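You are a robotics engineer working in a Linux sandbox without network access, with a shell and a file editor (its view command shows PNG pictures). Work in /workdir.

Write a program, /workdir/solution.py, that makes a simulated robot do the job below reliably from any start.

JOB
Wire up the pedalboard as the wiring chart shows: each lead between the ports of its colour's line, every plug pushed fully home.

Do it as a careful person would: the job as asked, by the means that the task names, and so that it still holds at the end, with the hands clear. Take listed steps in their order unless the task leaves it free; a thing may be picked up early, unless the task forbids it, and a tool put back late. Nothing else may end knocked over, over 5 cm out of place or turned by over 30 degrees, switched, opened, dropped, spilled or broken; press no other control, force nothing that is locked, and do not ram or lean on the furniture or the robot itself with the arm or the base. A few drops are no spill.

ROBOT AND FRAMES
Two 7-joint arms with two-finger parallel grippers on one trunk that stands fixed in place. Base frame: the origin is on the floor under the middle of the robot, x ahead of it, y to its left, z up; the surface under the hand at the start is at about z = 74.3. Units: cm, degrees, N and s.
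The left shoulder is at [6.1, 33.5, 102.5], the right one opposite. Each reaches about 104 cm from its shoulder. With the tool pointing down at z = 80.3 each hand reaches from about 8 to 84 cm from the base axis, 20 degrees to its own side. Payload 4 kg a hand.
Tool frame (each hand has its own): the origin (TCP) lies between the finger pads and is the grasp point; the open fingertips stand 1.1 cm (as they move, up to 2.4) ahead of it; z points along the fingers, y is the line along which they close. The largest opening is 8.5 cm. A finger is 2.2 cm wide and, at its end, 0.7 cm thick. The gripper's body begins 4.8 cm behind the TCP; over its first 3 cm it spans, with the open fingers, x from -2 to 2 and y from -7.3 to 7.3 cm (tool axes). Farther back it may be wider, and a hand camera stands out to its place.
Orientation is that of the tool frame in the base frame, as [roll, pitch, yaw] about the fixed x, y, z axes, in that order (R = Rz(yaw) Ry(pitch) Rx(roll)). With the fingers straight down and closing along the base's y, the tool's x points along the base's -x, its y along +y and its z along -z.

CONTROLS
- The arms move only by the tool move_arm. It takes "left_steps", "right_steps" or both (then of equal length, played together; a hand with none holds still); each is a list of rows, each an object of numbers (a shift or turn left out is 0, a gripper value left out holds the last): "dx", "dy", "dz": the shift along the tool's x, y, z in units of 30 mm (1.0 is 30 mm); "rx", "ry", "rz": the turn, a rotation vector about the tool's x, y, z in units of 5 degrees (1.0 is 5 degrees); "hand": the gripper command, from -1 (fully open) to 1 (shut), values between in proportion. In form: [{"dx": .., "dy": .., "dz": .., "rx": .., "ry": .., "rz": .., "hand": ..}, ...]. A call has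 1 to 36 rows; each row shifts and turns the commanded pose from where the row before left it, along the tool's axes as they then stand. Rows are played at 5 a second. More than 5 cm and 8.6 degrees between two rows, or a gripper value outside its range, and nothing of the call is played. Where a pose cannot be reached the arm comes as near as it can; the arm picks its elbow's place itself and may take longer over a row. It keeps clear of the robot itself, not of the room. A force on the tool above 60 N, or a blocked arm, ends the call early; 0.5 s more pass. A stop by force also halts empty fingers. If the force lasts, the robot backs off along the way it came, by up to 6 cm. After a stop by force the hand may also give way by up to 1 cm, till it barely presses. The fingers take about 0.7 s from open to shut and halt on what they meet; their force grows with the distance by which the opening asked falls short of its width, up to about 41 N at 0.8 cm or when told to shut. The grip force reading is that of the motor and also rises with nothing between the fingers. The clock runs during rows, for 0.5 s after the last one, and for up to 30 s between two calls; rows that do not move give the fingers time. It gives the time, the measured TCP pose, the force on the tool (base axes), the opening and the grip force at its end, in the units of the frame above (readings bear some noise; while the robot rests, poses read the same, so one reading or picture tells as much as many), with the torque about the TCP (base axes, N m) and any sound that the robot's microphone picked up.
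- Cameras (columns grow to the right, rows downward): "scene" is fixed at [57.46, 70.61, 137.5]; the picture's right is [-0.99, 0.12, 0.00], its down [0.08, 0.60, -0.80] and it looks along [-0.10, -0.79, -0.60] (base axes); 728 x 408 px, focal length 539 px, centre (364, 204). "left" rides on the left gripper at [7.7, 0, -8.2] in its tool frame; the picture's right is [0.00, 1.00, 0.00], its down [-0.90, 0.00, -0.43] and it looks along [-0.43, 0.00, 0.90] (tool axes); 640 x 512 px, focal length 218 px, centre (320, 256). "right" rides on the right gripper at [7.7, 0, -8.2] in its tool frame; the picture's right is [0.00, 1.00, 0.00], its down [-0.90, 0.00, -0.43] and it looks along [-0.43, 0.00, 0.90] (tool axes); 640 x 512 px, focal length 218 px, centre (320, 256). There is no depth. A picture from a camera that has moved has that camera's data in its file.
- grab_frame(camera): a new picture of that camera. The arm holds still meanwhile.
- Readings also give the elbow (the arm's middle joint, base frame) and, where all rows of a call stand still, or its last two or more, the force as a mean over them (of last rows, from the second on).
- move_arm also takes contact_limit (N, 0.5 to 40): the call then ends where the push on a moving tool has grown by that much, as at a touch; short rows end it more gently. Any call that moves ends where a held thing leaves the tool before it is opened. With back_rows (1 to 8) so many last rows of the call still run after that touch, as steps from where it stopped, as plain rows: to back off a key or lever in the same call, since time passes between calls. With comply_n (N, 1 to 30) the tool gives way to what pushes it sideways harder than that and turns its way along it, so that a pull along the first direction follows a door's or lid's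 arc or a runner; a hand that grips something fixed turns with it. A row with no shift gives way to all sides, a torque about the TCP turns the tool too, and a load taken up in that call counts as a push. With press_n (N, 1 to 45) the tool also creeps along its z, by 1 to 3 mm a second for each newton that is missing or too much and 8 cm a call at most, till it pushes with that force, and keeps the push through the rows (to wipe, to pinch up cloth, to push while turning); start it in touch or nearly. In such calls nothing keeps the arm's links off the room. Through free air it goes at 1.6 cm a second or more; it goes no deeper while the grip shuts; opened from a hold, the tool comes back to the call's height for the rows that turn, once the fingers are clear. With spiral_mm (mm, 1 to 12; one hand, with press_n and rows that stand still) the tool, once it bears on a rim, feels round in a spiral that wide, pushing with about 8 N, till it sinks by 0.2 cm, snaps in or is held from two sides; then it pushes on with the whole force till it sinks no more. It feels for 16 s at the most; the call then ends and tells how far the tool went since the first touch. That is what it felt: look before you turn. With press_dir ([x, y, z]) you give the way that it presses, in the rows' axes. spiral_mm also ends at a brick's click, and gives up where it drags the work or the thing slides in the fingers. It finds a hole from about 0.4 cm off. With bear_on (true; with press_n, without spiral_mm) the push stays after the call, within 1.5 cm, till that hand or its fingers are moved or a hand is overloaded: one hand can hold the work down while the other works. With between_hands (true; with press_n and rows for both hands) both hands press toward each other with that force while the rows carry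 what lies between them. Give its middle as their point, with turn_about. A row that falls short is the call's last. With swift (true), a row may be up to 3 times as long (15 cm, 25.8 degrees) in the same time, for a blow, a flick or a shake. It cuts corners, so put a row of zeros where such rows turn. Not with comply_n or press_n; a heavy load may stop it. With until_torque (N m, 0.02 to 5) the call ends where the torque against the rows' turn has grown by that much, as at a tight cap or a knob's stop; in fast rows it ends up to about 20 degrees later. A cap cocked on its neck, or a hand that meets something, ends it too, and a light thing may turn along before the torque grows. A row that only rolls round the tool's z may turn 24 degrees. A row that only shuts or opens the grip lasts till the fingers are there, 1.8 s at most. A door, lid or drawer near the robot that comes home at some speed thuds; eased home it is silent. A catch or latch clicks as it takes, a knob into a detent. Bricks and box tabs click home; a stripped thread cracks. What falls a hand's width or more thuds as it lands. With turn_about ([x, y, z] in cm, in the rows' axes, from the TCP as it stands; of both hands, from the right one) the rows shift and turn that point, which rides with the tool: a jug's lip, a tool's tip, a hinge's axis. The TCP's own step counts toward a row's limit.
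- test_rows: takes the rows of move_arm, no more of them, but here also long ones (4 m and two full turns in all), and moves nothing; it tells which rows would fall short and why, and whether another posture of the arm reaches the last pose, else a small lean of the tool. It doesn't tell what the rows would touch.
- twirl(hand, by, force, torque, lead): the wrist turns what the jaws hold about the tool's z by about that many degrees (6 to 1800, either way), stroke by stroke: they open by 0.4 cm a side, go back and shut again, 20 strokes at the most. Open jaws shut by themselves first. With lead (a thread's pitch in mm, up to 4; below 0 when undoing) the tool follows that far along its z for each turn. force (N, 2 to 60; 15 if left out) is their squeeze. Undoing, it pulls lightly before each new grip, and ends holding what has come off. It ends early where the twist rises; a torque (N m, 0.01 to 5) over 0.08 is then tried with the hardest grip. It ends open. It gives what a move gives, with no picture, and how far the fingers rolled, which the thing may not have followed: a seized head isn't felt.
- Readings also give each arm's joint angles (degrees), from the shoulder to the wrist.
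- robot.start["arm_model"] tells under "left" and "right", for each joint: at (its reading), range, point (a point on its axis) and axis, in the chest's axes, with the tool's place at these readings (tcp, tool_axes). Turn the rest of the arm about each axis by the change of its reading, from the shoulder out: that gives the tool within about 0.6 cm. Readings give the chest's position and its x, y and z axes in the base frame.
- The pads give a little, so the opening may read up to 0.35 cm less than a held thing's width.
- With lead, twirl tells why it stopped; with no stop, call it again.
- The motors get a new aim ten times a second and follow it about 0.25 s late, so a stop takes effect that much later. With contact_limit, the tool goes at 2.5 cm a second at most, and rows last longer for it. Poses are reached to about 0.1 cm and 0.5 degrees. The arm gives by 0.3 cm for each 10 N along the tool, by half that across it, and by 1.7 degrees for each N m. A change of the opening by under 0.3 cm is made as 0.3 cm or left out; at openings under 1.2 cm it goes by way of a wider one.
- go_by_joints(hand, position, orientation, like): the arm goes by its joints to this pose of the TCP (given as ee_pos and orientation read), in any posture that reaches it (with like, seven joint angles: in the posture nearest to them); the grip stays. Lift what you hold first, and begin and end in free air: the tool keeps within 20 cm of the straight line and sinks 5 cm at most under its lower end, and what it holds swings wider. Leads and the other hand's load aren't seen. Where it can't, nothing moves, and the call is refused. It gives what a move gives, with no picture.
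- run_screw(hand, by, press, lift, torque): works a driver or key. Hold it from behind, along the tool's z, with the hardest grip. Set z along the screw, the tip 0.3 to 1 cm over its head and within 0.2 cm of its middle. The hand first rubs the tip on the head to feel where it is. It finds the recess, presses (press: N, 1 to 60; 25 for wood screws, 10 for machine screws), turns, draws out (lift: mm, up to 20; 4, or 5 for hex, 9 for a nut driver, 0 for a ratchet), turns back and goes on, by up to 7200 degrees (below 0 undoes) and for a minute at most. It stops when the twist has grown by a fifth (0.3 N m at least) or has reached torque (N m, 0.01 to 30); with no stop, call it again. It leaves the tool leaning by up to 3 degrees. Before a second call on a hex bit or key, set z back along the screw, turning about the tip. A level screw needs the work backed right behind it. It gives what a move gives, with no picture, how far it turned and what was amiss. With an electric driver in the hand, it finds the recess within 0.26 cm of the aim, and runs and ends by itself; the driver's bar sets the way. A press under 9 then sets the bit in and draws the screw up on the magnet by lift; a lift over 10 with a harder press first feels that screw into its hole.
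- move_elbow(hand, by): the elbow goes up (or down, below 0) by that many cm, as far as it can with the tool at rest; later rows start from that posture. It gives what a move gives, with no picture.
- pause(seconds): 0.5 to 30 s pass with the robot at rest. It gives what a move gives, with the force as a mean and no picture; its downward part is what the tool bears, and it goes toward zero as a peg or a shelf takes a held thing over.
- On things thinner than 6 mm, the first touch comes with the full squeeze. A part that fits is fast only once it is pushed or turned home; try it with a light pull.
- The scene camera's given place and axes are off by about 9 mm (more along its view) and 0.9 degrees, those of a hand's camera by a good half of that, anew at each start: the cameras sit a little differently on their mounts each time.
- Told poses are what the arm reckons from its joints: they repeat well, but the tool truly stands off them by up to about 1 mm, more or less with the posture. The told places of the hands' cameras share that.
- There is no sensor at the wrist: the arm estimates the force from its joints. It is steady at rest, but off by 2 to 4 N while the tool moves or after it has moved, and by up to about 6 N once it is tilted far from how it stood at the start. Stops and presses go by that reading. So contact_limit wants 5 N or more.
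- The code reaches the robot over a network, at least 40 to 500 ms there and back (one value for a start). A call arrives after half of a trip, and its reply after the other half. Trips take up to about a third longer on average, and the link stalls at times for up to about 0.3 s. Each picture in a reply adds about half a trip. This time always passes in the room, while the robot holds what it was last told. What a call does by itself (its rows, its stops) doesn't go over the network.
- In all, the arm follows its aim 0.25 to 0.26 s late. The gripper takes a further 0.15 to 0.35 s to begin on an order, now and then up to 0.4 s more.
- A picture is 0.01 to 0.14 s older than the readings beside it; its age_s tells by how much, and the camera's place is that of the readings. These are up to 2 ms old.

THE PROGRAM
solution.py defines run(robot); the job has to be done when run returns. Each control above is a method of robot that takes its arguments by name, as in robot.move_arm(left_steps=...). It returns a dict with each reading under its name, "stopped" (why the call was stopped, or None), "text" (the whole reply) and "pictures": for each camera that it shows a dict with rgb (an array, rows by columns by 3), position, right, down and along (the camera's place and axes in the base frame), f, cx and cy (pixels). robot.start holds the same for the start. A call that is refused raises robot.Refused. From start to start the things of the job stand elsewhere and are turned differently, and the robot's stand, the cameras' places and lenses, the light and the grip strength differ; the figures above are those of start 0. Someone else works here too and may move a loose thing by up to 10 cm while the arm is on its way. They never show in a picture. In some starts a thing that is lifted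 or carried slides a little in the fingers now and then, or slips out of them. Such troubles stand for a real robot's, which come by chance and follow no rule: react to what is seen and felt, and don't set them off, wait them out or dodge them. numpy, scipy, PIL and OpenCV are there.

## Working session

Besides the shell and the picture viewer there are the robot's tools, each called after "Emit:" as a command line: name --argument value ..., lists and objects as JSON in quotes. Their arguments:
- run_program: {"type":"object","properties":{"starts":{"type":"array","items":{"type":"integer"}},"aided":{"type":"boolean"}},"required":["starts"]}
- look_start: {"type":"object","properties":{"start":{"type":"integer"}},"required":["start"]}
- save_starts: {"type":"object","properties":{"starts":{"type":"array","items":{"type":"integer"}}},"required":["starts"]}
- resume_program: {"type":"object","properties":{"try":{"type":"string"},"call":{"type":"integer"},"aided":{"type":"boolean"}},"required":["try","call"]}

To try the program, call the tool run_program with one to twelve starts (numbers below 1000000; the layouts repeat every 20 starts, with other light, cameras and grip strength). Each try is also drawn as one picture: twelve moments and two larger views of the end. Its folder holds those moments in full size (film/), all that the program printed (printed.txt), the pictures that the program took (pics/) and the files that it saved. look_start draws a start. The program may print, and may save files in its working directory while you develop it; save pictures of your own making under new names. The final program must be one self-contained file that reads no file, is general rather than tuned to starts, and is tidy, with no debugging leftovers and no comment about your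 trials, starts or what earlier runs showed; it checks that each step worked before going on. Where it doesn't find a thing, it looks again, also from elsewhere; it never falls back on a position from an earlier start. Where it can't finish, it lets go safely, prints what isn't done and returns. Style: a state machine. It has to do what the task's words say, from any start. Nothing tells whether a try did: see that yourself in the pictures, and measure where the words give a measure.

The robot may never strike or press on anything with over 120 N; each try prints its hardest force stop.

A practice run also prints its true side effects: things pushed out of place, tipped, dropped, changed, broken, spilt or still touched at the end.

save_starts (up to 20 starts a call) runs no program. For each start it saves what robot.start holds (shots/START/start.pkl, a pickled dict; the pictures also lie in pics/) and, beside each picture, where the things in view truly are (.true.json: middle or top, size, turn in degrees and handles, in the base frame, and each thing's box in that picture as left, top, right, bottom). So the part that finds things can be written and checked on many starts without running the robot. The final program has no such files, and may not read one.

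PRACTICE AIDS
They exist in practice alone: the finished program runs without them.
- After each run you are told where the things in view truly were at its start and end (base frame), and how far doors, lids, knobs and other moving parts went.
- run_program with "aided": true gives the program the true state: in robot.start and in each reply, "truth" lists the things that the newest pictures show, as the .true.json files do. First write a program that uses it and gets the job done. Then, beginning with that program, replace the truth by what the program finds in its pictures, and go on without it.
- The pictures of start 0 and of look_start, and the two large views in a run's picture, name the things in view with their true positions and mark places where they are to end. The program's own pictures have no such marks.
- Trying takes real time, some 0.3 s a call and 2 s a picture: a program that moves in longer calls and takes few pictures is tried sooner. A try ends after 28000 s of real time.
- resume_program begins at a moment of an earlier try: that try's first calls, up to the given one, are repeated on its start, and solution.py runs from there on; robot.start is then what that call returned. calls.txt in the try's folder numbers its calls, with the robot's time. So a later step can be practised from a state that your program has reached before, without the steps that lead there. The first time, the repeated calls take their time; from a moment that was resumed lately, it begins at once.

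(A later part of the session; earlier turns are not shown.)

View /tmp/m0.png

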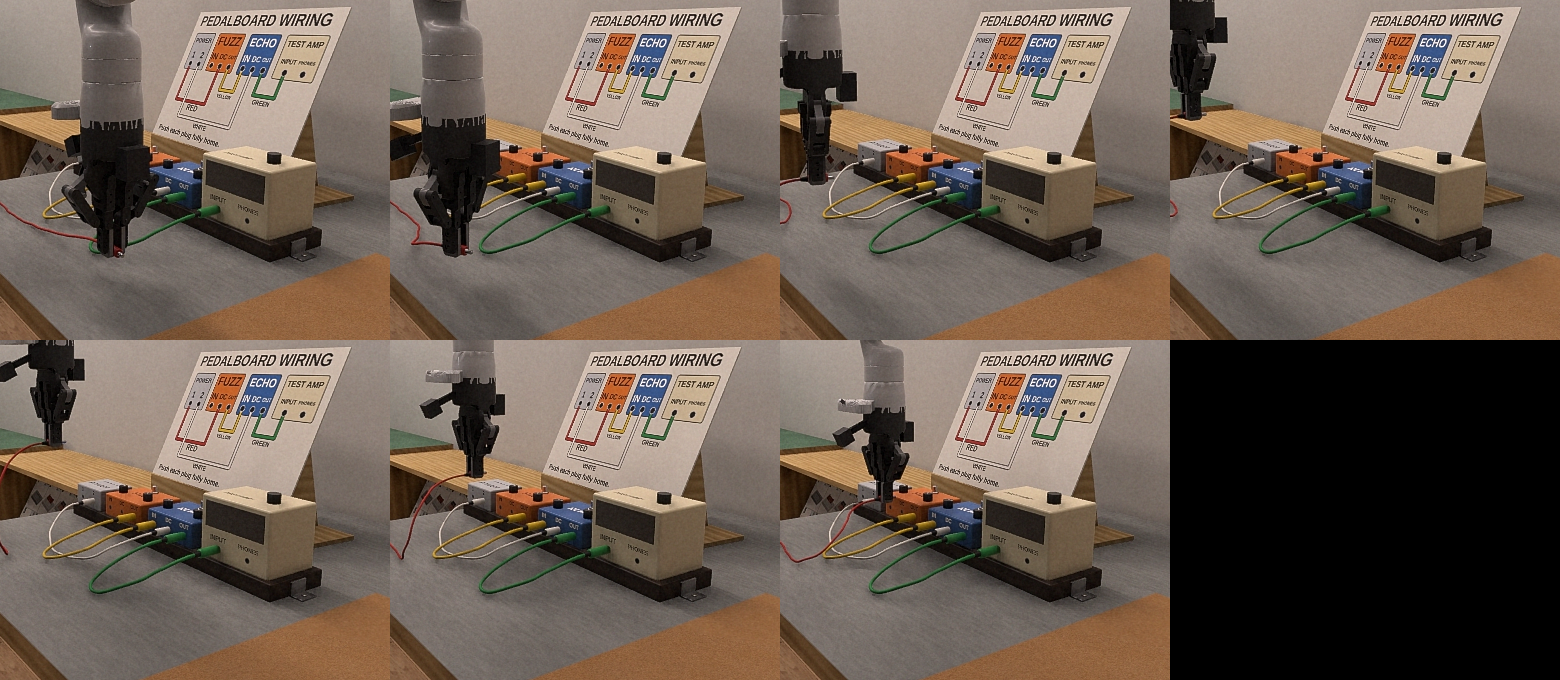

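```bash
cd /workdir; wc -l src/*.py dev/tail.py; cat src/60_job.py
```

```text
  207 src/10_base.py
  154 src/20_arm.py
   86 src/30_board.py
   44 src/35_chart.py
  220 src/40_leads.py
  171 src/50_plan.py
  246 src/55_planner.py
  386 src/60_job.py
   46 dev/tail.py
 1560 total


# ---------------------------------------------------------------- the state machine

GUARD = 9.0             # N; a tug at which a move stops
HOME = 0.25             # a plug that stands out farther than this is not home
MOST_MOVES, MOST_SETBACKS, MOST_PRESSES = 100, 60, 3


class Job:
    """Each state is a method that does one step, checks it and returns the next state."""

    def __init__(self, robot):
        self.refusal = robot.Refused
        self.arms = [Arm(robot, name) for name in SIDE]
        self.arm = self.arms[0]         # the arm that is at work; the other one is parked
        self.board = self.scene = self.planner = None
        self.plan = None
        self.held = None                # the plug in the fingers, in the tool frame
        self.first_sight = None         # how it lay in them when they had shut
        self.trail = []                 # the way along which it has been carried
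        self.port = self.roll = None    # where it is going, and the hand's roll there
        self.proud = {}                 # port -> how far its plug stands out
        self.presses = Counter()
        self.moves = self.setbacks = 0

    def run(self):
        state = self.prepare
        while state:
            try:
                state = self.enter(state)
            except (Trouble, self.refusal) as trouble:
                print(f"{state.__name__}: {trouble}")
                self.setbacks += 1
                state = self.recover if self.setbacks < MOST_SETBACKS + 3 else None

    def enter(self, state):
        return state()

    # ------------------------------------------------------------ moving about

    def board_pose(self, x, y, z, heading=0.0, lean=0.0, roll=0.0):
        return Pose(self.board.to_base([x, y, z]), self.board.yaw + heading, lean, roll)

    def raised(self, pose, margin):
        """The pose, lifted till it is clear of the pedalboard and not too near the shoulder."""
        seated = self.scene.seated if self.scene else ()
        for _ in range(25):
            if clearance(pose, max(self.arm.gap, 2.4), self.board, seated) > margin and not self.arm.cramped(pose):
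                break
            pose = pose.shifted(UP)
        return pose

    def route(self, *goals, margin):
        """A path through the goals that rises over whatever is in the way."""
        path = [self.arm.within_reach(pose) for pose in self.arm.path(goals, 4.0)[1:]]
        lifts = ndimage.maximum_filter1d([self.raised(pose, margin).pos[2] - pose.pos[2] for pose in path], 3)
        return [self.arm.within_reach(pose.shifted(lift * UP)) for pose, lift in zip(path, lifts)] + [goals[-1]]

    def travel(self, pose, gap):
        """Take the empty hand to a pose, passing over the leads."""
        ends = [end.at_height(max(end.pos[2], self.board.table + 9.0)) for end in (self.arm.aim, pose)]
        self.arm.go(*self.route(*ends, margin=2.5), pose, gap=gap)

    def look_from(self, *poses, gap=2.4):
        """Pictures from the poses or from as near to them as the arm gets, the nearer end first."""
        if np.linalg.norm(poses[-1].pos - self.arm.aim.pos) < np.linalg.norm(poses[0].pos - self.arm.aim.pos):
            poses = poses[::-1]
        views = []
        for pose in poses:
            self.travel(self.raised(self.arm.within_reach(self.raised(pose, 2.5)), 2.5), gap)
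            views.append(self.arm.look())
        return views

    def look_down(self, *places):
        """Pictures of the table, each balanced by the table's own colour."""
        views = self.look_from(*[self.board_pose(*place, heading=5.0 * self.arm.side) for place in places])
        greys = [table_grey(view, self.board) for view in views]
        self.arm.grey = np.mean(greys, axis=0)
        return [view.balance(grey) for view, grey in zip(views, greys)]

    def take_turn(self, arm):
        if self.arm is not arm or arm.twisted:
            self.arm.park()
        self.arm = arm

    # ------------------------------------------------------------ getting to know the scene

    def prepare(self):
        for arm in self.arms[::-1]:
            arm.park()
        return self.find_board

    def find_board(self):
        places = [(44.0, 8.0, 0.0), (40.0, 25.0, 10.0), (40.0, -5.0, -15.0), (32.0, 10.0, 0.0)]
        self.take_turn(self.arms[0])
        for x, y, heading in np.roll(places, -self.setbacks, axis=0):
            self.arm.go(Pose(np.array([x, y, SURFACE + 34.0]), heading, 20.0), gap=FULL_GAP)
            score, self.board = rough_board(self.arm.look())
            if score > 0.5:
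                return self.calibrate
        raise Trouble("the pedalboard is not in sight")

    def calibrate(self):
        """Look at the ports from several sides; that fixes the board's place and the cameras' mounts."""
        sightings = []
        for arm in self.arms:
            self.take_turn(arm)
            side = arm.side
            arm.go(self.board_pose(-12.0, 8.0 * side, 20.0, lean=20.0), gap=FULL_GAP)
            for x, y, z, heading, lean, roll in ((-10, 4, 12, 5, 20, 0), (-7, 4, 7, 45, 0, 0), (-7, 6, 7, -15, 5, 0),
                                                 (-8, 8, 6, 5, 10, -20), (-8, 16, 6, 15, 10, 0)):
                arm.go(arm.within_reach(self.board_pose(x, y * side, z, heading * side, lean, roll * side)))
                view = arm.look()
                sightings.append((arm.name, view, match_ports(view, self.board, 2.5)))
            arm.grey = table_grey(view, self.board)
            if sum(bool(ports) for hand, _, ports in sightings if hand == arm.name) < 3:
                raise Trouble(f"the {arm.name} camera does not find the ports")
        self.board, mounts, error = fit_board(self.board, [sighting for sighting in sightings if sighting[2]])
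        if error > 0.5:
            raise Trouble("the views of the ports do not agree")
        for arm in self.arms:
            arm.mount = mounts[arm.name]
        return self.read_chart

    def read_chart(self):
        for x, y, z, lean in ((10, -4, 30, 45), (8, -4, 38, 35), (10, -14, 32, 40), (10, 6, 32, 40), (0, -4, 34, 45)):
            self.arm.go(self.arm.within_reach(self.board_pose(x, y, z, lean=lean)))
            wiring = read_wiring(self.arm.look(), self.board)
            if wiring:
                self.scene = Scene(self.board, wiring)
                self.planner = Planner(self.scene, self.arms)
                return self.survey
        raise Trouble("the chart cannot be read")

    def survey(self):
        """Find the plugs that still lie on the table."""
        scene = self.scene
        if not any(map(scene.free_ports, scene.wiring)):
            return self.inspect
        self.take_turn(self.arm)
        scene.views, scene.loose = self.look_down((-6, 6, 20), (-13, -12, 20)), []
        scene.add_plugs(scene.views)
        for y in (20, -24):
            if any(map(scene.missing, scene.wiring)):
                scene.add_plugs(self.look_down((-6, y, 16), (-14, y, 16)))
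        scene.add_stand_ins()
        return self.choose

    def choose(self):
        self.moves += 1
        if self.moves > MOST_MOVES:
            return self.finish
        self.plan = self.planner.next_plan(self.arm)
        if not self.plan:
            self.planner.try_harder()
            raise Trouble("no plug can be taken")
        self.take_turn(self.plan.grasp.arm)
        return self.aim

    # ------------------------------------------------------------ taking hold

    def aim(self):
        """Look at the place from close by; the lead may have been moved."""
        plan, old = self.plan, self.plan.grasp.plug
        pose = Pose(old.grip + (FINGERTIP - old.kind.radius) * UP, plan.grasp.pose.heading)
        ahead, left = direction(pose.heading), direction(pose.heading + 90.0)
        views = self.look_from(*[pose.shifted(4.5 * ahead + side * left + 7.0 * UP) for side in (-4.5, 4.5)])
        if plan.action == "tug":
            found = [piece for piece in [fit_cord(views, old)] if piece.score > 0.5]
        else:
            found = self.scene.find(views, old.colour, old.middle, (5.0, 5.0))
        if not found:
            raise Trouble(f"the {old.colour} lead is not where it was")
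        plug = self.seen = min(found, key=lambda plug: np.linalg.norm(plug.middle - old.middle))
        if self.scene.lift(plug) < 0.22:
            plug = self.scene.settled(plug, views)
        for grasp in self.planner.grasps(plan.action, plug, views, self.arm):
            if abs(grasp.pose.heading - pose.heading) < 60.0 \
                    and (plan.action != "plug" or np.isfinite(self.planner.effort(grasp, plan.port))):
                self.plan = replace(plan, grasp=grasp)
                return self.pick
        self.planner.misses.append(plan)        # counts twice, for a second look would show the same
        raise Trouble(f"the {old.colour} lead cannot be taken as it lies")

    def sight_held(self):
        """How far the held plug seems shifted along its axis, judged by its rear end."""
        pose, held = self.arm.pose, self.held
        view = self.arm.look(gain=2.0 if held.colour == "white" else 1.0)      # it is dim between the fingers
        shifts, marks = slide_marks(view, replace(held, front=pose.to_base(held.front), axis=pose.axes @ held.axis), 1.5, 1.5)
        rear = marks[:, 2:4].mean(axis=1)
        if rear.max() < 0.5:
            raise Trouble(f"the {held.colour} plug is not seen in the fingers")
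        return shifts[rear.argmax()]

    def pick(self):
        arm, grasp = self.arm, self.plan.grasp
        hover = grasp.pose.shifted(-7.0 * grasp.pose.axes[:, 2])
        arm.go(hover.at_height(max(arm.aim.pos[2], hover.pos[2])), hover, gap=grasp.gap)
        on_table = self.scene.lift(grasp.plug) < 0.1 and not grasp.shallow
        early = arm.touch_down(grasp.pose, past=0.7 if on_table else 0.0)
        if early > (0.4 if self.plan.action == "relay" else 0.27):
            raise Trouble(f"the fingers met something {early:.2f} cm too high")
        arm.set_gap(0.0)
        off = abs(arm.gap - 2.0 * grasp.plug.kind.radius)
        if arm.gap < 0.12 or off > (0.25 if self.plan.action == "plug" else 0.6):
            raise Trouble(f"the fingers have shut to {arm.gap:.2f} cm")
        self.held, self.trail = grasp.held(arm.pose), [arm.pose]
        if self.plan.action != "plug":
            return self.lay_down
        self.first_sight = self.sight_held()
        if abs(self.first_sight) > 0.35:
            raise Trouble(f"the {self.held.colour} plug lies askew in the fingers")
        return self.carry

    def bring(self, *poses):
        """Move what is held, and stop if its cord pulls."""
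        self.trail += poses
        self.arm.go(*poses, step=2.0, contact_limit=GUARD)

    def lay_down(self):
        arm, target = self.arm, self.plan.target
        lift = 6.0 if self.plan.action == "relay" and self.scene.seated else 1.8
        self.bring(arm.aim.shifted(-lift * arm.aim.axes[:, 2]))
        self.bring(*self.route(target.shifted(lift * UP), margin=0.3))
        arm.touch_down(target)
        return self.release

    def release(self):
        self.arm.move(self.arm.pose)        # takes the load off
        self.arm.let_go()
        self.held = self.plan = None
        return self.press_home if self.proud else self.survey

    # ------------------------------------------------------------ plugging in

    def before_port(self, distance):
        """The pose with the held plug on the port's axis, its body this far from the device."""
        inward = self.board.axes[:, 0]
        return holding_pose(self.held, self.board.port(self.port) - distance * inward, inward, self.roll)

    def protrusion(self):
        """How far the held plug's body still is from the device."""
        return -self.board.to_board(self.arm.pose.to_base(self.held.front))[0]

    def carry(self):
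        """Bring the plug before its port.  It goes round the loops of other leads, so as not to hook them."""
        arm, scene, colour = self.arm, self.scene, self.held.colour
        self.port = self.plan.port
        self.roll = plugging_roll(arm, self.held, self.board, self.port, scene.seated) or 0.0
        start, end = arm.aim, self.before_port(self.held.kind.pin + 1.5)
        (x0, y0, _), (x1, y1, _) = self.board.to_board([start.pos, end.pos])
        passed = [PORTS[port] for port in scene.seated - set(scene.wiring[colour])
                  if min(y0, y1) < PORTS[port] < max(y0, y1)]
        corners = [(x0, y0, 1.5)]
        if passed:
            way, front = np.sign(y1 - y0), -LOOP_DEPTH - 6.0
            first, last = sorted([min(passed), max(passed)], key=lambda y: way * y)
            corners += [(min(x0, front + 7.0), y0 if way * (first - y0) < 5.0 else first - 5.0 * way, 1.5),
                        (front, first, 2.0), (front, last, 3.5)]
        points = self.board.to_base(corners + [(x1 - 4.0, y1, 5.5), (x1, y1, 5.0)])
        if scene.leash(colour, points[1:]).max() > self.held.kind.length - 3.0:
            points = points[[0, -2, -1]]
        done = np.cumsum([0.0, *np.linalg.norm(np.diff(points, axis=0), axis=1)])
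        end = replace(end, heading=arm.unwrap(end.heading))
        poses = [replace(start.toward(end, min(share, 1.0)), pos=point) for share, point in zip(done / done[-2], points)]
        self.bring(poses[0])
        self.bring(*self.route(*poses[1:], margin=0.3), end)
        return self.line_up

    def line_up(self):
        """Make sure that the plug still lies in the fingers as it did."""
        if abs(self.sight_held() - self.first_sight) > 0.25:
            raise Trouble(f"the {self.held.colour} plug has slid in the fingers")
        self.arm.go(self.before_port(self.held.kind.pin + 0.5))
        self.trail.append(self.arm.aim)
        return self.insert

    def push(self, force):
        """Push along the port's axis; tells whether the plug snapped home.
        The arm gives under the load, so the aim goes deeper and leans against it."""
        goal = self.before_port(-1.8)
        goal = replace(goal, lean=goal.lean - 2.0 * np.sign(self.held.axis[0]))
        self.arm.move(self.before_port(min(self.protrusion(), 1.0) - 0.2), goal, step=0.15, contact_limit=force)
        return bool(self.arm.heard)

    def feel_for_port(self):
        """Press lightly and circle; tells whether the plug snapped home."""
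        arm = self.arm
        arm.move(arm.pose)
        arm.play([{}] * 3, press_n=15.0, spiral_mm=4.0, press_dir=(self.board.axes[:, 0] @ arm.pose.axes).tolist())
        arm.aim = arm.pose
        return bool(arm.heard)

    def insert(self):
        arm, pin = self.arm, self.held.kind.pin
        arm.heard.clear()
        blocked = pin > 2.0 and arm.move(self.before_port(1.5), step=0.15, contact_limit=8.0) \
            and self.protrusion() > pin - 0.5
        if not (not blocked and self.push(24.0) or self.feel_for_port() or self.push(28.0)):
            protrusion = self.protrusion() - self.sight_held() + self.first_sight
            if protrusion > pin - 0.3:
                raise Trouble(f"the plug does not go into {self.port}")
            self.proud[self.port] = protrusion
        self.scene.seated.add(self.port)
        return self.release

    def press_home(self):
        """Take a plug that is in its port by the boot, and push against the back of its body."""
        self.port, protrusion = self.proud.popitem()
        self.presses[self.port] += 1
        plug, others = self.scene.plug_in(self.port), self.scene.seated - {self.port}
        for way, arm in product((-1.0, 1.0), sorted(self.arms, key=lambda arm: arm is not self.arm)):
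            held = replace(plug, front=np.array([way * (plug.kind.body + 1.3), 0.0, FINGERTIP - plug.kind.radius]),
                           axis=np.array([way, 0.0, 0.0]))
            self.roll = plugging_roll(arm, held, self.board, self.port, others)
            if self.roll is not None:
                break
        else:
            raise Trouble(f"neither hand reaches the plug in {self.port}")
        self.take_turn(arm)
        self.held, self.trail = held, []
        pose = self.before_port(max(protrusion, 0.0))
        self.travel(pose.shifted(-5.0 * pose.axes[:, 2]), gap=1.9)
        arm.go(pose, step=0.6, contact_limit=6.0)
        arm.set_gap(0.0)
        self.push(32.0)
        return self.release

    # ------------------------------------------------------------ checking and ending

    def inspect(self):
        """See which ports have their plug, and whether it is home."""
        scene, views = self.scene, []
        ports = [port for ports in scene.wiring.values() for port in ports]
        for x, ys in ((-2.0, (15.0, 1.0, -13.0)), (1.0, (20.0, 8.0, -6.0, -18.0))):
            views += self.look_from(*[self.board_pose(x, y, 11.0, lean=15.0) for y in ys])
            protrusions = {port: protrusion_in(views, scene.plug_in(port)) for port in ports}
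            if all(protrusions[port] is not None and protrusions[port] < HOME for port in scene.seated):
                break
        self.protrusions = protrusions
        scene.seated = {port for port in ports if protrusions[port] is not None}
        self.proud = {port: protrusions[port] for port in scene.seated if protrusions[port] > HOME}
        if self.proud and max(self.presses[port] for port in self.proud) < MOST_PRESSES:
            return self.press_home
        return self.finish if len(scene.seated) == len(ports) else self.survey

    def put_back(self):
        """Take what is held back along the way it came, and lower it to the table."""
        arm = self.arm
        nearest = int(np.argmin([np.linalg.norm(pose.pos - arm.pose.pos) for pose in self.trail]))
        if nearest == 0 or not arm.move(*self.trail[nearest:0:-1], step=2.0, contact_limit=GUARD):
            arm.touch_down(self.trail[0])
        elif clearance(arm.aim.at_height(self.trail[0].pos[2]), 2.4, self.board, self.scene.seated) > 0.0:
            arm.touch_down(arm.aim.at_height(self.trail[0].pos[2]))

    def recover(self):
        """Let go safely, then go on from what can be seen."""
        carried = self.held is not None
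        if carried and self.trail and self.arm.gap > 0.12:
            self.put_back()
        if self.plan:
            self.planner.misses.append(self.plan)
        self.held = self.plan = None
        self.arm.let_go()
        self.arm.park()
        if self.setbacks >= MOST_SETBACKS:
            return self.finish
        if not self.scene:
            return self.find_board
        return self.inspect if carried else self.survey

    def finish(self):
        self.arm.park()
        if not self.scene:
            print("Not done: the pedalboard and its chart could not be made out, and no lead is plugged in.")
            return None
        for colour, ports in self.scene.wiring.items():
            for port in ports:
                if port not in self.scene.seated or port in self.proud:
                    print(f"Not done: the {colour} plug is not home in {port}.")
        return None


def run(robot):
    Job(robot).run()
```

```bash
cd /workdir; cat src/10_base.py src/20_arm.py; cat dev/mk.sh dev/tail.py dev/ed.py dev/res.py; cat /tmp/res.py
```

```text
"""Wire a pedalboard as its chart shows.  Units: cm, degrees, N."""
from collections import Counter
from dataclasses import astuple, dataclass, replace
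from functools import cached_property
from itertools import combinations, product

import cv2
import numpy as np
from scipy import ndimage
from scipy.optimize import least_squares
from scipy.spatial import cKDTree
from scipy.spatial.transform import Rotation

UP = np.array([0.0, 0.0, 1.0])
SIDE = {"left": 1.0, "right": -1.0}
SURFACE = 74.3          # rough height of the table, only for the first look

# The pedalboard in its own frame: x into the devices' fronts, y to the left, z up from the ports.
PORTS = {"POWER 1": 21.7, "POWER 2": 17.3, "FUZZ IN": 11.0, "FUZZ DC": 7.0, "FUZZ OUT": 3.0,
         "ECHO IN": -3.0, "ECHO DC": -7.0, "ECHO OUT": -11.0, "AMP INPUT": -18.8, "AMP PHONES": -24.8}
PORT_HEIGHT = 4.5       # over the table
DEVICE_TOP = 2.3

TABLE_GREY = 130.0      # pictures are balanced so that the table has this level
HUES = {"red": (-2.0, 16.0, 0.55), "yellow": (50.0, 16.0, 0.55), "green": (135.0, 40.0, 0.42)}  # hue, room, saturation
COLOURS = (*HUES, "white")


class Trouble(Exception):
    """A step did not work out; the state machine decides how to go on."""


# ---------------------------------------------------------------- geometry

def unit(v):
    return np.asarray(v, float) / np.linalg.norm(v)


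def direction(heading, pitch=0.0):
    h, p = np.radians([heading, pitch])
    return np.array([np.cos(h) * np.cos(p), np.sin(h) * np.cos(p), np.sin(p)])


def heading_of(v):
    return float(np.degrees(np.arctan2(v[1], v[0])))


def pitch_of(v):
    return float(np.degrees(np.arcsin(v[2])))


def wrap(angle):
    return (angle + 180.0) % 360.0 - 180.0


FINGERS_DOWN = np.diag([-1.0, 1.0, -1.0])


@dataclass(frozen=True)
class Pose:
    """A tool pose.  Upright, its camera looks along `heading`; `lean` swings the fingers
    forward and `roll` swings them to the left."""
    pos: np.ndarray
    heading: float = 0.0
    lean: float = 0.0
    roll: float = 0.0

    @staticmethod
    def of(pos, axes):
        heading, pitch, roll = Rotation.from_matrix(axes @ FINGERS_DOWN).as_euler("ZYX", degrees=True)
        return Pose(np.array(pos, float), heading, -pitch, roll)

    @cached_property
    def axes(self):
        turn = Rotation.from_euler("ZYX", [self.heading, -self.lean, self.roll], degrees=True)
        return turn.as_matrix() @ FINGERS_DOWN

    def shifted(self, by):
        return replace(self, pos=self.pos + by)

    def at_height(self, z):
        return replace(self, pos=np.array([self.pos[0], self.pos[1], z]))

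    def toward(self, other, share):
        mix = [a + share * (b - a) for a, b in zip(astuple(self), astuple(other))]
        return Pose(*mix)

    def to_base(self, points):
        return self.pos + np.asarray(points) @ self.axes.T

    def to_tool(self, points):
        return (np.asarray(points) - self.pos) @ self.axes

    def distance(self, other):
        """Four degrees count like one centimetre."""
        angle = np.degrees(Rotation.from_matrix(self.axes.T @ other.axes).magnitude())
        return np.linalg.norm(self.pos - other.pos) + angle / 4.0


@dataclass(frozen=True)
class Board:
    """The pedalboard's frame."""
    origin: np.ndarray
    yaw: float

    @cached_property
    def axes(self):
        return np.column_stack([direction(self.yaw), direction(self.yaw + 90), UP])

    @property
    def table(self):
        return self.origin[2] - PORT_HEIGHT

    def to_base(self, points):
        return self.origin + np.asarray(points, float) @ self.axes.T

    def to_board(self, points):
        return (np.asarray(points) - self.origin) @ self.axes

    def port(self, name):
        return self.to_base([0.0, PORTS[name], 0.0])


class View:
    """One picture.  `mount` corrects the camera's told place: a shift and a turn in its own axes.
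    `grey` is the colour in which this camera shows the table."""

    def __init__(self, picture, mount=np.zeros(6), grey=TABLE_GREY):
        self.picture, self.f = picture, picture["f"]
        self.centre = np.array([picture["cx"], picture["cy"]]) - 0.5
        self.remount(mount).balance(grey)

    def balance(self, grey):
        self.rgb = np.asarray(self.picture["rgb"], np.float32) * np.float32(TABLE_GREY / grey)
        self.masks = {}
        return self

    def remount(self, mount):
        told = np.column_stack([self.picture[k] for k in ("right", "down", "along")])
        self.eye = self.picture["position"] + told @ mount[:3]
        self.axes = told @ Rotation.from_rotvec(mount[3:], degrees=True).as_matrix()
        return self

    def project(self, points):
        local = (np.asarray(points) - self.eye) @ self.axes
        depth = local[..., 2:]
        return np.where(depth > 1.0, self.centre + self.f * local[..., :2] / np.maximum(depth, 1.0), -1e4)

    def on_plane(self, pixels, point, normal):
        flat = (np.asarray(pixels) - self.centre) / self.f
        rays = np.concatenate([flat, np.ones_like(flat[..., :1])], -1) @ self.axes.T
        return self.eye + rays * (((point - self.eye) @ normal) / (rays @ normal))[..., None]

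    def shows(self, points):
        """Whether the points lie in the part of the picture that the fingers leave free."""
        pixels = self.project(points)
        return ((pixels > 3.0) & (pixels < self.centre * [2.0, 1.04] - 3.0)).all(axis=-1)

    def mask(self, colour):
        """How much each pixel looks like a lead of this colour: about 0 on the table, 1 on the lead."""
        if colour not in self.masks:
            top, low = self.rgb.max(axis=2), self.rgb.min(axis=2)
            saturation = (top - low) / (top + 20.0)
            if colour == "black":
                mask = np.clip((0.75 - top / TABLE_GREY) / 0.35, 0.0, 1.0)
            elif colour == "white":
                mask = np.log((low + 5.0) / (TABLE_GREY + 5.0)) / 0.4 - np.clip(saturation - 0.12, 0.0, None) * 6.0
                mask = np.clip(mask, -1.0, 1.5)
            else:
                hue, width, full = HUES[colour]
                off = np.abs(wrap(hue_and_saturation(self.rgb)[0] - hue))
                mask = np.clip((saturation - 0.1) / (full - 0.1), 0.0, 1.0) * np.clip((width - off) / 6.0, 0.0, 1.0)
            self.masks[colour] = mask.astype(np.float32)
        return self.masks[colour]

    def cords(self, colour):
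        """Like the mask, but white counts only where it stands out from its surroundings."""
        if colour != "white":
            return self.mask(colour)
        if "ridges" not in self.masks:
            mask = self.mask(colour)
            around = cv2.medianBlur(np.uint8(100.0 * (mask + 1.0)), 45) / 100.0 - 1.0
            self.masks["ridges"] = np.float32(np.minimum(mask - around, mask + 0.3))
        return self.masks["ridges"]

    def sample(self, points, image=None):
        """The picture's values at a grid of points in space; zero outside it."""
        return resample(self.rgb if image is None else image, self.project(points))


def resample(image, pixels):
    pixels = pixels.astype(np.float32)
    return cv2.remap(image, pixels[..., 0], pixels[..., 1], cv2.INTER_LINEAR)


def grid(origin, row_axis, col_axis, rows, cols):
    return origin + rows[:, None, None] * row_axis + cols[None, :, None] * col_axis


def flat_grid(origin, xs, ys):
    return grid(np.asarray(origin, float), *np.eye(3)[:2], xs, ys)


def hue_and_saturation(rgb):
    hsv = cv2.cvtColor(np.ascontiguousarray(rgb, np.float32) / 255.0, cv2.COLOR_RGB2HSV)
    return hsv[..., 0], hsv[..., 1] * (hsv[..., 2] > 0.14)


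# ---------------------------------------------------------------- arms

UPPER_ARM, FOREARM, WRIST_TO_TCP = 42.1, 31.5, 31.0
FULL_GAP = 8.5


class Arm:
    """One arm with its gripper and camera.  `aim` follows the pose that it was last told to hold."""

    def __init__(self, robot, name):
        self.robot, self.name, self.side = robot, name, SIDE[name]
        self.reply = robot.start
        self.mount, self.grey = np.zeros(6), TABLE_GREY
        self.shoulder = np.add(robot.start["chest position"], robot.start["arm_model"][name]["point"][1])
        self.aim = self.pose
        self.heard = []

    def read(self, what):
        return self.reply[f"{self.name}_{what}"]

    @property
    def pose(self):
        axes = Rotation.from_euler("xyz", self.read("orientation"), degrees=True).as_matrix()
        pose = Pose.of(self.read("ee_pos"), axes)
        return replace(pose, heading=self.unwrap(pose.heading))

    @property
    def gap(self):
        return self.read("finger_gap")

    @property
    def force(self):
        return np.array(self.read("force"))

    def unwrap(self, heading):
        """The last joint turns outward from straight ahead; give the heading on that side of its stop."""
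        return wrap(heading - 100.0 * self.side) + 100.0 * self.side

    def slack(self, pose):
        """How well the pose can be held with the elbow up; below 0 it cannot."""
        span = pose.pos - WRIST_TO_TCP * pose.axes[:, 2] - self.shoulder
        length = np.linalg.norm(span)
        stretch = min(UPPER_ARM + FOREARM - 2.0 - length, length - 23.5)
        if stretch < 0:
            return stretch
        along = (length ** 2 + FOREARM ** 2 - UPPER_ARM ** 2) / (2 * length)
        swing = np.degrees(np.arctan2(0.7 * np.sqrt(FOREARM ** 2 - along ** 2), along))
        twist = self.side * (self.unwrap(pose.heading) - heading_of(span))
        return min(stretch, (twist + swing - 8.0) / 3.0, (325.0 - twist) / 3.0)

    def cramped(self, pose):
        """Whether the wrist would be too near the shoulder."""
        return np.linalg.norm(pose.pos - WRIST_TO_TCP * pose.axes[:, 2] - self.shoulder) < 25.0

    def within_reach(self, pose):
        """The pose, moved toward the shoulder as far as needed."""
        for _ in range(40):
            if self.slack(pose) > 1.0 or self.cramped(pose):
                break
            pose = pose.shifted([-0.3, np.sign(self.shoulder[1] - pose.pos[1]), 0.0])
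        return pose

    @property
    def twisted(self):
        """Whether the shoulder has swung over into a posture that soon meets a joint's stop."""
        joints = self.read("joint angles")
        return abs(joints[0]) > 110.0 or abs(joints[2]) > 110.0 or joints[1] < 0.0

    def park(self):
        """Rise, then go to the robot's own side, which also puts the joints in their usual posture."""
        here, side = self.aim, self.side
        rest = Pose(np.array([40.0, 55.0 * side, SURFACE + 30.0]), 60.0 * side)
        self.move(self.within_reach(Pose(here.at_height(max(here.pos[2], SURFACE + 22.0)).pos, here.heading)),
                  Pose(np.array([np.clip(here.pos[0], 40.0, 48.0), here.pos[1], rest.pos[2]]), here.heading))
        try:
            self.call("go_by_joints", hand=self.name, position=rest.pos.tolist(),
                      orientation=[180.0, 0.0, wrap(180.0 + rest.heading)],
                      like=[-40.0 * side, 18.0, 10.0 * side, 90.0, -3.0 * side, 72.0, 150.0 - 28.0 * side])
        except self.robot.Refused:
            self.move(rest)
        self.aim = self.pose

    def call(self, control, **arguments):
        self.reply = getattr(self.robot, control)(**arguments)
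        if self.reply.get("heard"):
            self.heard.append(str(self.reply["heard"]))
        return self.reply["stopped"]

    def play(self, rows, **options):
        return self.call("move_arm", **{f"{self.name}_steps": rows}, **options)

    def path(self, goals, step, turn=7.8):
        """Poses from the present aim through the goals, in straight lines."""
        path = [self.aim]
        for goal in goals:
            start, goal = path[-1], replace(goal, heading=self.unwrap(goal.heading))
            angle = np.linalg.norm([goal.heading - start.heading, goal.lean - start.lean, goal.roll - start.roll])
            count = int(np.ceil(max(np.linalg.norm(goal.pos - start.pos) / step, angle / turn, 1) - 1e-6))
            path += [start.toward(goal, (k + 1) / count) for k in range(count)]
        return path

    def move(self, *goals, step=4.5, gap=None, **options):
        """Go through the poses; gives the reason if the move was stopped."""
        path = self.path(goals, step)
        rows = [self.row(a, b) for a, b in zip(path, path[1:])]
        if gap is not None:
            rows[0]["hand"] = self.opening(gap)
        for first in range(0, len(rows), 36):
            stopped = self.play(rows[first:first + 36], **options)
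            if not stopped and first + 36 < len(rows) and self.pose.distance(path[first + 36]) > 1.5:
                stopped = "it fell short"
            if stopped:
                self.aim = self.pose
                return stopped
        self.aim = path[-1]
        return None

    def go(self, *goals, **options):
        """A move through free air, which has to arrive."""
        stopped = self.move(*goals, **options)
        error = self.pose.distance(self.aim)
        if error > 0.35:
            self.aim = self.pose
        if stopped or error > 1.5:
            raise Trouble(f"the {self.name} arm did not arrive: {stopped or 'it fell short'}")

    def touch_down(self, pose, past=0.7):
        """Lower the hand to the pose, or a little past it, till it touches; gives how far above the pose it ends."""
        down = pose.axes[:, 2]
        if not self.move(pose.shifted(-0.6 * down), step=0.6, contact_limit=6.0):
            self.move(pose.shifted(past * down), step=0.1, contact_limit=5.0)
        return self.pose.pos[2] - pose.pos[2]

    def let_go(self):
        self.set_gap(max(self.gap + 0.7, 1.3))
        self.move(self.aim.shifted(-4.0 * self.aim.axes[:, 2]), step=1.5)

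    @staticmethod
    def row(start, goal):
        shift = start.to_tool(goal.pos) / 3.0
        turn = Rotation.from_matrix(start.axes.T @ goal.axes).as_rotvec(degrees=True) / 5.0
        return dict(zip(("dx", "dy", "dz", "rx", "ry", "rz"), map(float, [*shift, *turn])))

    @staticmethod
    def opening(gap):
        return float(np.clip(1.0 - 2.0 * gap / FULL_GAP, -1.0, 1.0))

    def set_gap(self, gap):
        self.play([{"hand": self.opening(gap)}])

    def look(self, gain=1.0):
        return View(self.robot.grab_frame(camera=self.name)["pictures"][self.name], self.mount, self.grey / gain)

#!/bin/bash
cd /workdir; cat src/*.py dev/tail.py $@ > solution.py; python -m py_compile solution.py && python -m pyflakes solution.py 2>/dev/null | head


import pickle as _pk, builtins as _b, sys as _sys, traceback as _tb
np.set_printoptions(precision=2, legacy='1.25', suppress=True, linewidth=200)
_LOG = open('log.txt', 'a', buffering=1)
def log(*a): _b.print(*a, file=_LOG)
def print(*a): log('!!', *a)
_J = {}; _PICS = []
def _look(self, gain=1.0):
    r = self.robot.grab_frame(camera=self.name); j = _J['job']; _J['n'] = _J.get('n', 0) + 1
    _PICS.append(dict(tag=_J['state'], hand=self.name, mount=self.mount, grey=self.grey, pose=astuple(self.pose), gap=self.gap, truth=r.get('truth'),
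                      board=j.board and astuple(j.board), held=j.held and (j.held.colour, j.held.front, j.held.axis), port=j.plan and j.plan.port, seated=set(j.scene.seated if j.scene else ()), call=_J['n']))
    _pk.dump(_PICS, open('pics.pkl', 'wb')); _J['truth'] = r.get('truth')
    log('    pic', _J['n'])
    return View(r['pictures'][self.name], self.mount, self.grey / gain)
Arm.look = _look
_call0 = Arm.call
def _call(self, control, **k):
    s = _call0(self, control, **k); _J['n'] = _J.get('n', 0) + 1; p = self.pose; j = _J.get('job')
    rows = k.get(self.name + '_steps', [])
    log('   ', _J['n'], self.name[0], control if control != 'move_arm' else len(rows), {a[:4]: b for a, b in k.items() if 'steps' not in a and a != 'press_dir'} or '', 't%.0f' % self.reply['time'], j.board.to_board(p.pos) if j and j.board else p.pos, 'h%.0f l%.0f r%.0f' % (p.heading, p.lean, p.roll), 'F', np.round(self.force, 1), 'gap', self.gap, self.reply.get('heard') or '', (s or '')[:150], self.read('joint angles') if control != 'move_arm' or 'reach' in self.reply['text'] else '', [l[:200] for l in self.reply['text'].split('\n') if 'reach' in l] or '')
    return s
Arm.call = _call
def _pl(j, p): return '%s%s h%.0f p%.0f s%.2f' % (p.colour[0], j.board.to_board(p.middle), heading_of(p.axis), np.degrees(np.arcsin(p.axis[2])), p.score)
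_init0 = Job.__init__
def _init(self, robot): _init0(self, robot); _J['job'] = self
Job.__init__ = _init
def _enter(self, state):
    n = _J['state'] = state.__name__; log('STATE', n)
    nxt = state()
    if n == 'calibrate': log('  board', self.board, [a.mount for a in self.arms], [a.grey for a in self.arms])
    if n == 'survey': log('  loose', ' | '.join(_pl(self, p) for p in self.scene.loose))
    if n == 'inspect': log('  SEATS', {k: v and round(v, 2) for k, v in self.protrusions.items()})
    if n in ('choose', 'aim') and self.plan:
        g = self.plan.grasp; log('  PLAN' if n == 'choose' else '  aimed', self.plan.action, g.arm.name, _pl(self, g.plug if n == 'choose' else self.seen), 'heading %.0f roll %.0f gap %.1f' % (g.pose.heading, g.pose.roll, g.gap), '->', self.plan.port, self.plan.target and (self.board.to_board(self.plan.target.pos), round(self.plan.target.heading)))
    return nxt
Job.enter = _enter
_sh0 = Job.sight_held
def _sh(self):
    r = _sh0(self); log('  SIGHT', r); return r
Job.sight_held = _sh
_run0 = run
def run(robot):
    try: _run0(robot)
    except Exception: log(_tb.format_exc()); _b.print('CRASH', _tb.format_exc()[-300:])
    j = _J['job']; _b.print('seated', j.scene and len(j.scene.seated), 'moves', j.moves, 'setbacks', j.setbacks, 't', max(a.reply['time'] for a in j.arms))
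def sub(f,a,b,n=1):
    import glob
    f=glob.glob(f'/workdir/src/{f}*')[0]; s=open(f).read(); assert a in s,(f,a); open(f,'w').write(s.replace(a,b,n))
# usage: res.py RUN CALL [state] -> writes /tmp/res.py (dev tail part that restores the job's state)
exec(open('/workdir/dev/lib.py').read())
import base64
P=pics(sys.argv[1]); call=int(sys.argv[2]); state=sys.argv[3] if len(sys.argv)>3 else 'survey'
before=[e for e in P if e['call']<=call+1]; after=[e for e in P if e['call']>call] or before[-1:]
last={e['hand']:e for e in P if e['tag'] not in('calibrate','find_board')}
for e in before:
    if e['tag'] not in('calibrate','find_board'): last[e['hand']]=e
S=dict(board=([float(x) for x in after[0]['board'].origin],float(after[0]['board'].yaw)),seated=sorted(after[0]['seated']),hand=before[-1]['hand'],
       cam={h:([float(x) for x in e['mount']],[float(x) for x in e['grey']*np.ones(3)]) for h,e in last.items()})
open('/tmp/res.py','w').write(f'''
_S={S!r}
_ai0=Arm.__init__
def _ai(self,robot,name):
    robot.start.setdefault('arm_model',{{n:dict(point=[0,[6.1,33.5*s,0.0]]) for n,s in SIDE.items()}})
    _ai0(self,robot,name)
Arm.__init__=_ai
def _prep(self):
    self.board=Board(np.array(_S['board'][0]),_S['board'][1]); _J['n']={call}
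    self.scene=Scene(self.board,{{"green": ("ECHO OUT", "AMP INPUT"), "yellow": ("FUZZ OUT", "ECHO IN"), "white": ("POWER 2", "ECHO DC"), "red": ("POWER 1", "FUZZ DC")}}); self.scene.seated=set(_S["seated"]); self.planner=Planner(self.scene,self.arms)
    for a in self.arms:
        if a.name in _S['cam']: a.mount,a.grey=map(np.array,_S['cam'][a.name])
        if a.name==_S['hand']: self.arm=a
    return getattr(self,{state!r})
Job.prepare=_prep
''')
print(S['seated'],S['hand'])

_S={'board': ([59.76545897363682, -6.008362533736312, 78.4698584995495], -0.022789715529108356), 'seated': ['AMP INPUT', 'ECHO DC', 'ECHO IN', 'ECHO OUT', 'FUZZ OUT', 'POWER 2'], 'hand': 'left', 'cam': {'right': ([-0.02705124419007149, 0.07000203037384413, -0.04798456252006727, -0.2849208857418626, -0.04652645870386813, -0.10250962662641751], [142.152587890625, 135.69921875, 128.289794921875]), 'left': ([0.4692092309667476, 0.22117483356618506, -0.13566625033032734, -0.5219194800501327, 0.1784704610779871, -0.04471680156881376], [144.35595703125, 133.794921875, 130.913818359375])}}
_ai0=Arm.__init__
def _ai(self,robot,name):
    robot.start.setdefault('arm_model',{n:dict(point=[0,[6.1,33.5*s,0.0]]) for n,s in SIDE.items()})
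    _ai0(self,robot,name)
Arm.__init__=_ai
def _prep(self):
    self.board=Board(np.array(_S['board'][0]),_S['board'][1]); _J['n']=321
    self.scene=Scene(self.board,{"green": ("ECHO OUT", "AMP INPUT"), "yellow": ("FUZZ OUT", "ECHO IN"), "white": ("POWER 2", "ECHO DC"), "red": ("POWER 1", "FUZZ DC")}); self.scene.seated=set(_S["seated"]); self.planner=Planner(self.scene,self.arms)
    for a in self.arms:
        if a.name in _S['cam']: a.mount,a.grey=map(np.array,_S['cam'][a.name])
        if a.name==_S['hand']: self.arm=a
    return getattr(self,'survey')
Job.prepare=_prep
def carry(self):
    arm, scene, colour = self.arm, self.scene, self.held.colour
    self.port = self.plan.port
    self.roll = plugging_roll(arm, self.held, self.board, self.port, scene.seated) or 0.0
    start, end = arm.aim, self.before_port(self.held.kind.pin + 1.5)
    (x0, y0, _), (x1, y1, _) = self.board.to_board([start.pos, end.pos])
    end = replace(end, heading=arm.unwrap(end.heading))
    W=[(x0,y0,1.5,0),(-26,-20,2,0.3),(-26,-12,9,0.8),(-24,-3,16,1),(-14,y1,16,1),(x1-4,y1,10,1),(x1,y1,5,1)]
    for x,y,z,s in W:
        self.bring(*self.route(replace(start.toward(end,s),pos=self.board.to_base([x,y,z])),margin=0.3))
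        _J['job'].arm.robot.grab_frame(camera='scene')
    self.bring(end)
    return self.line_up
Job.carry=carry
def choose(self,c=Job.choose):
    return None if self.moves else c(self)
Job.choose=choose
```

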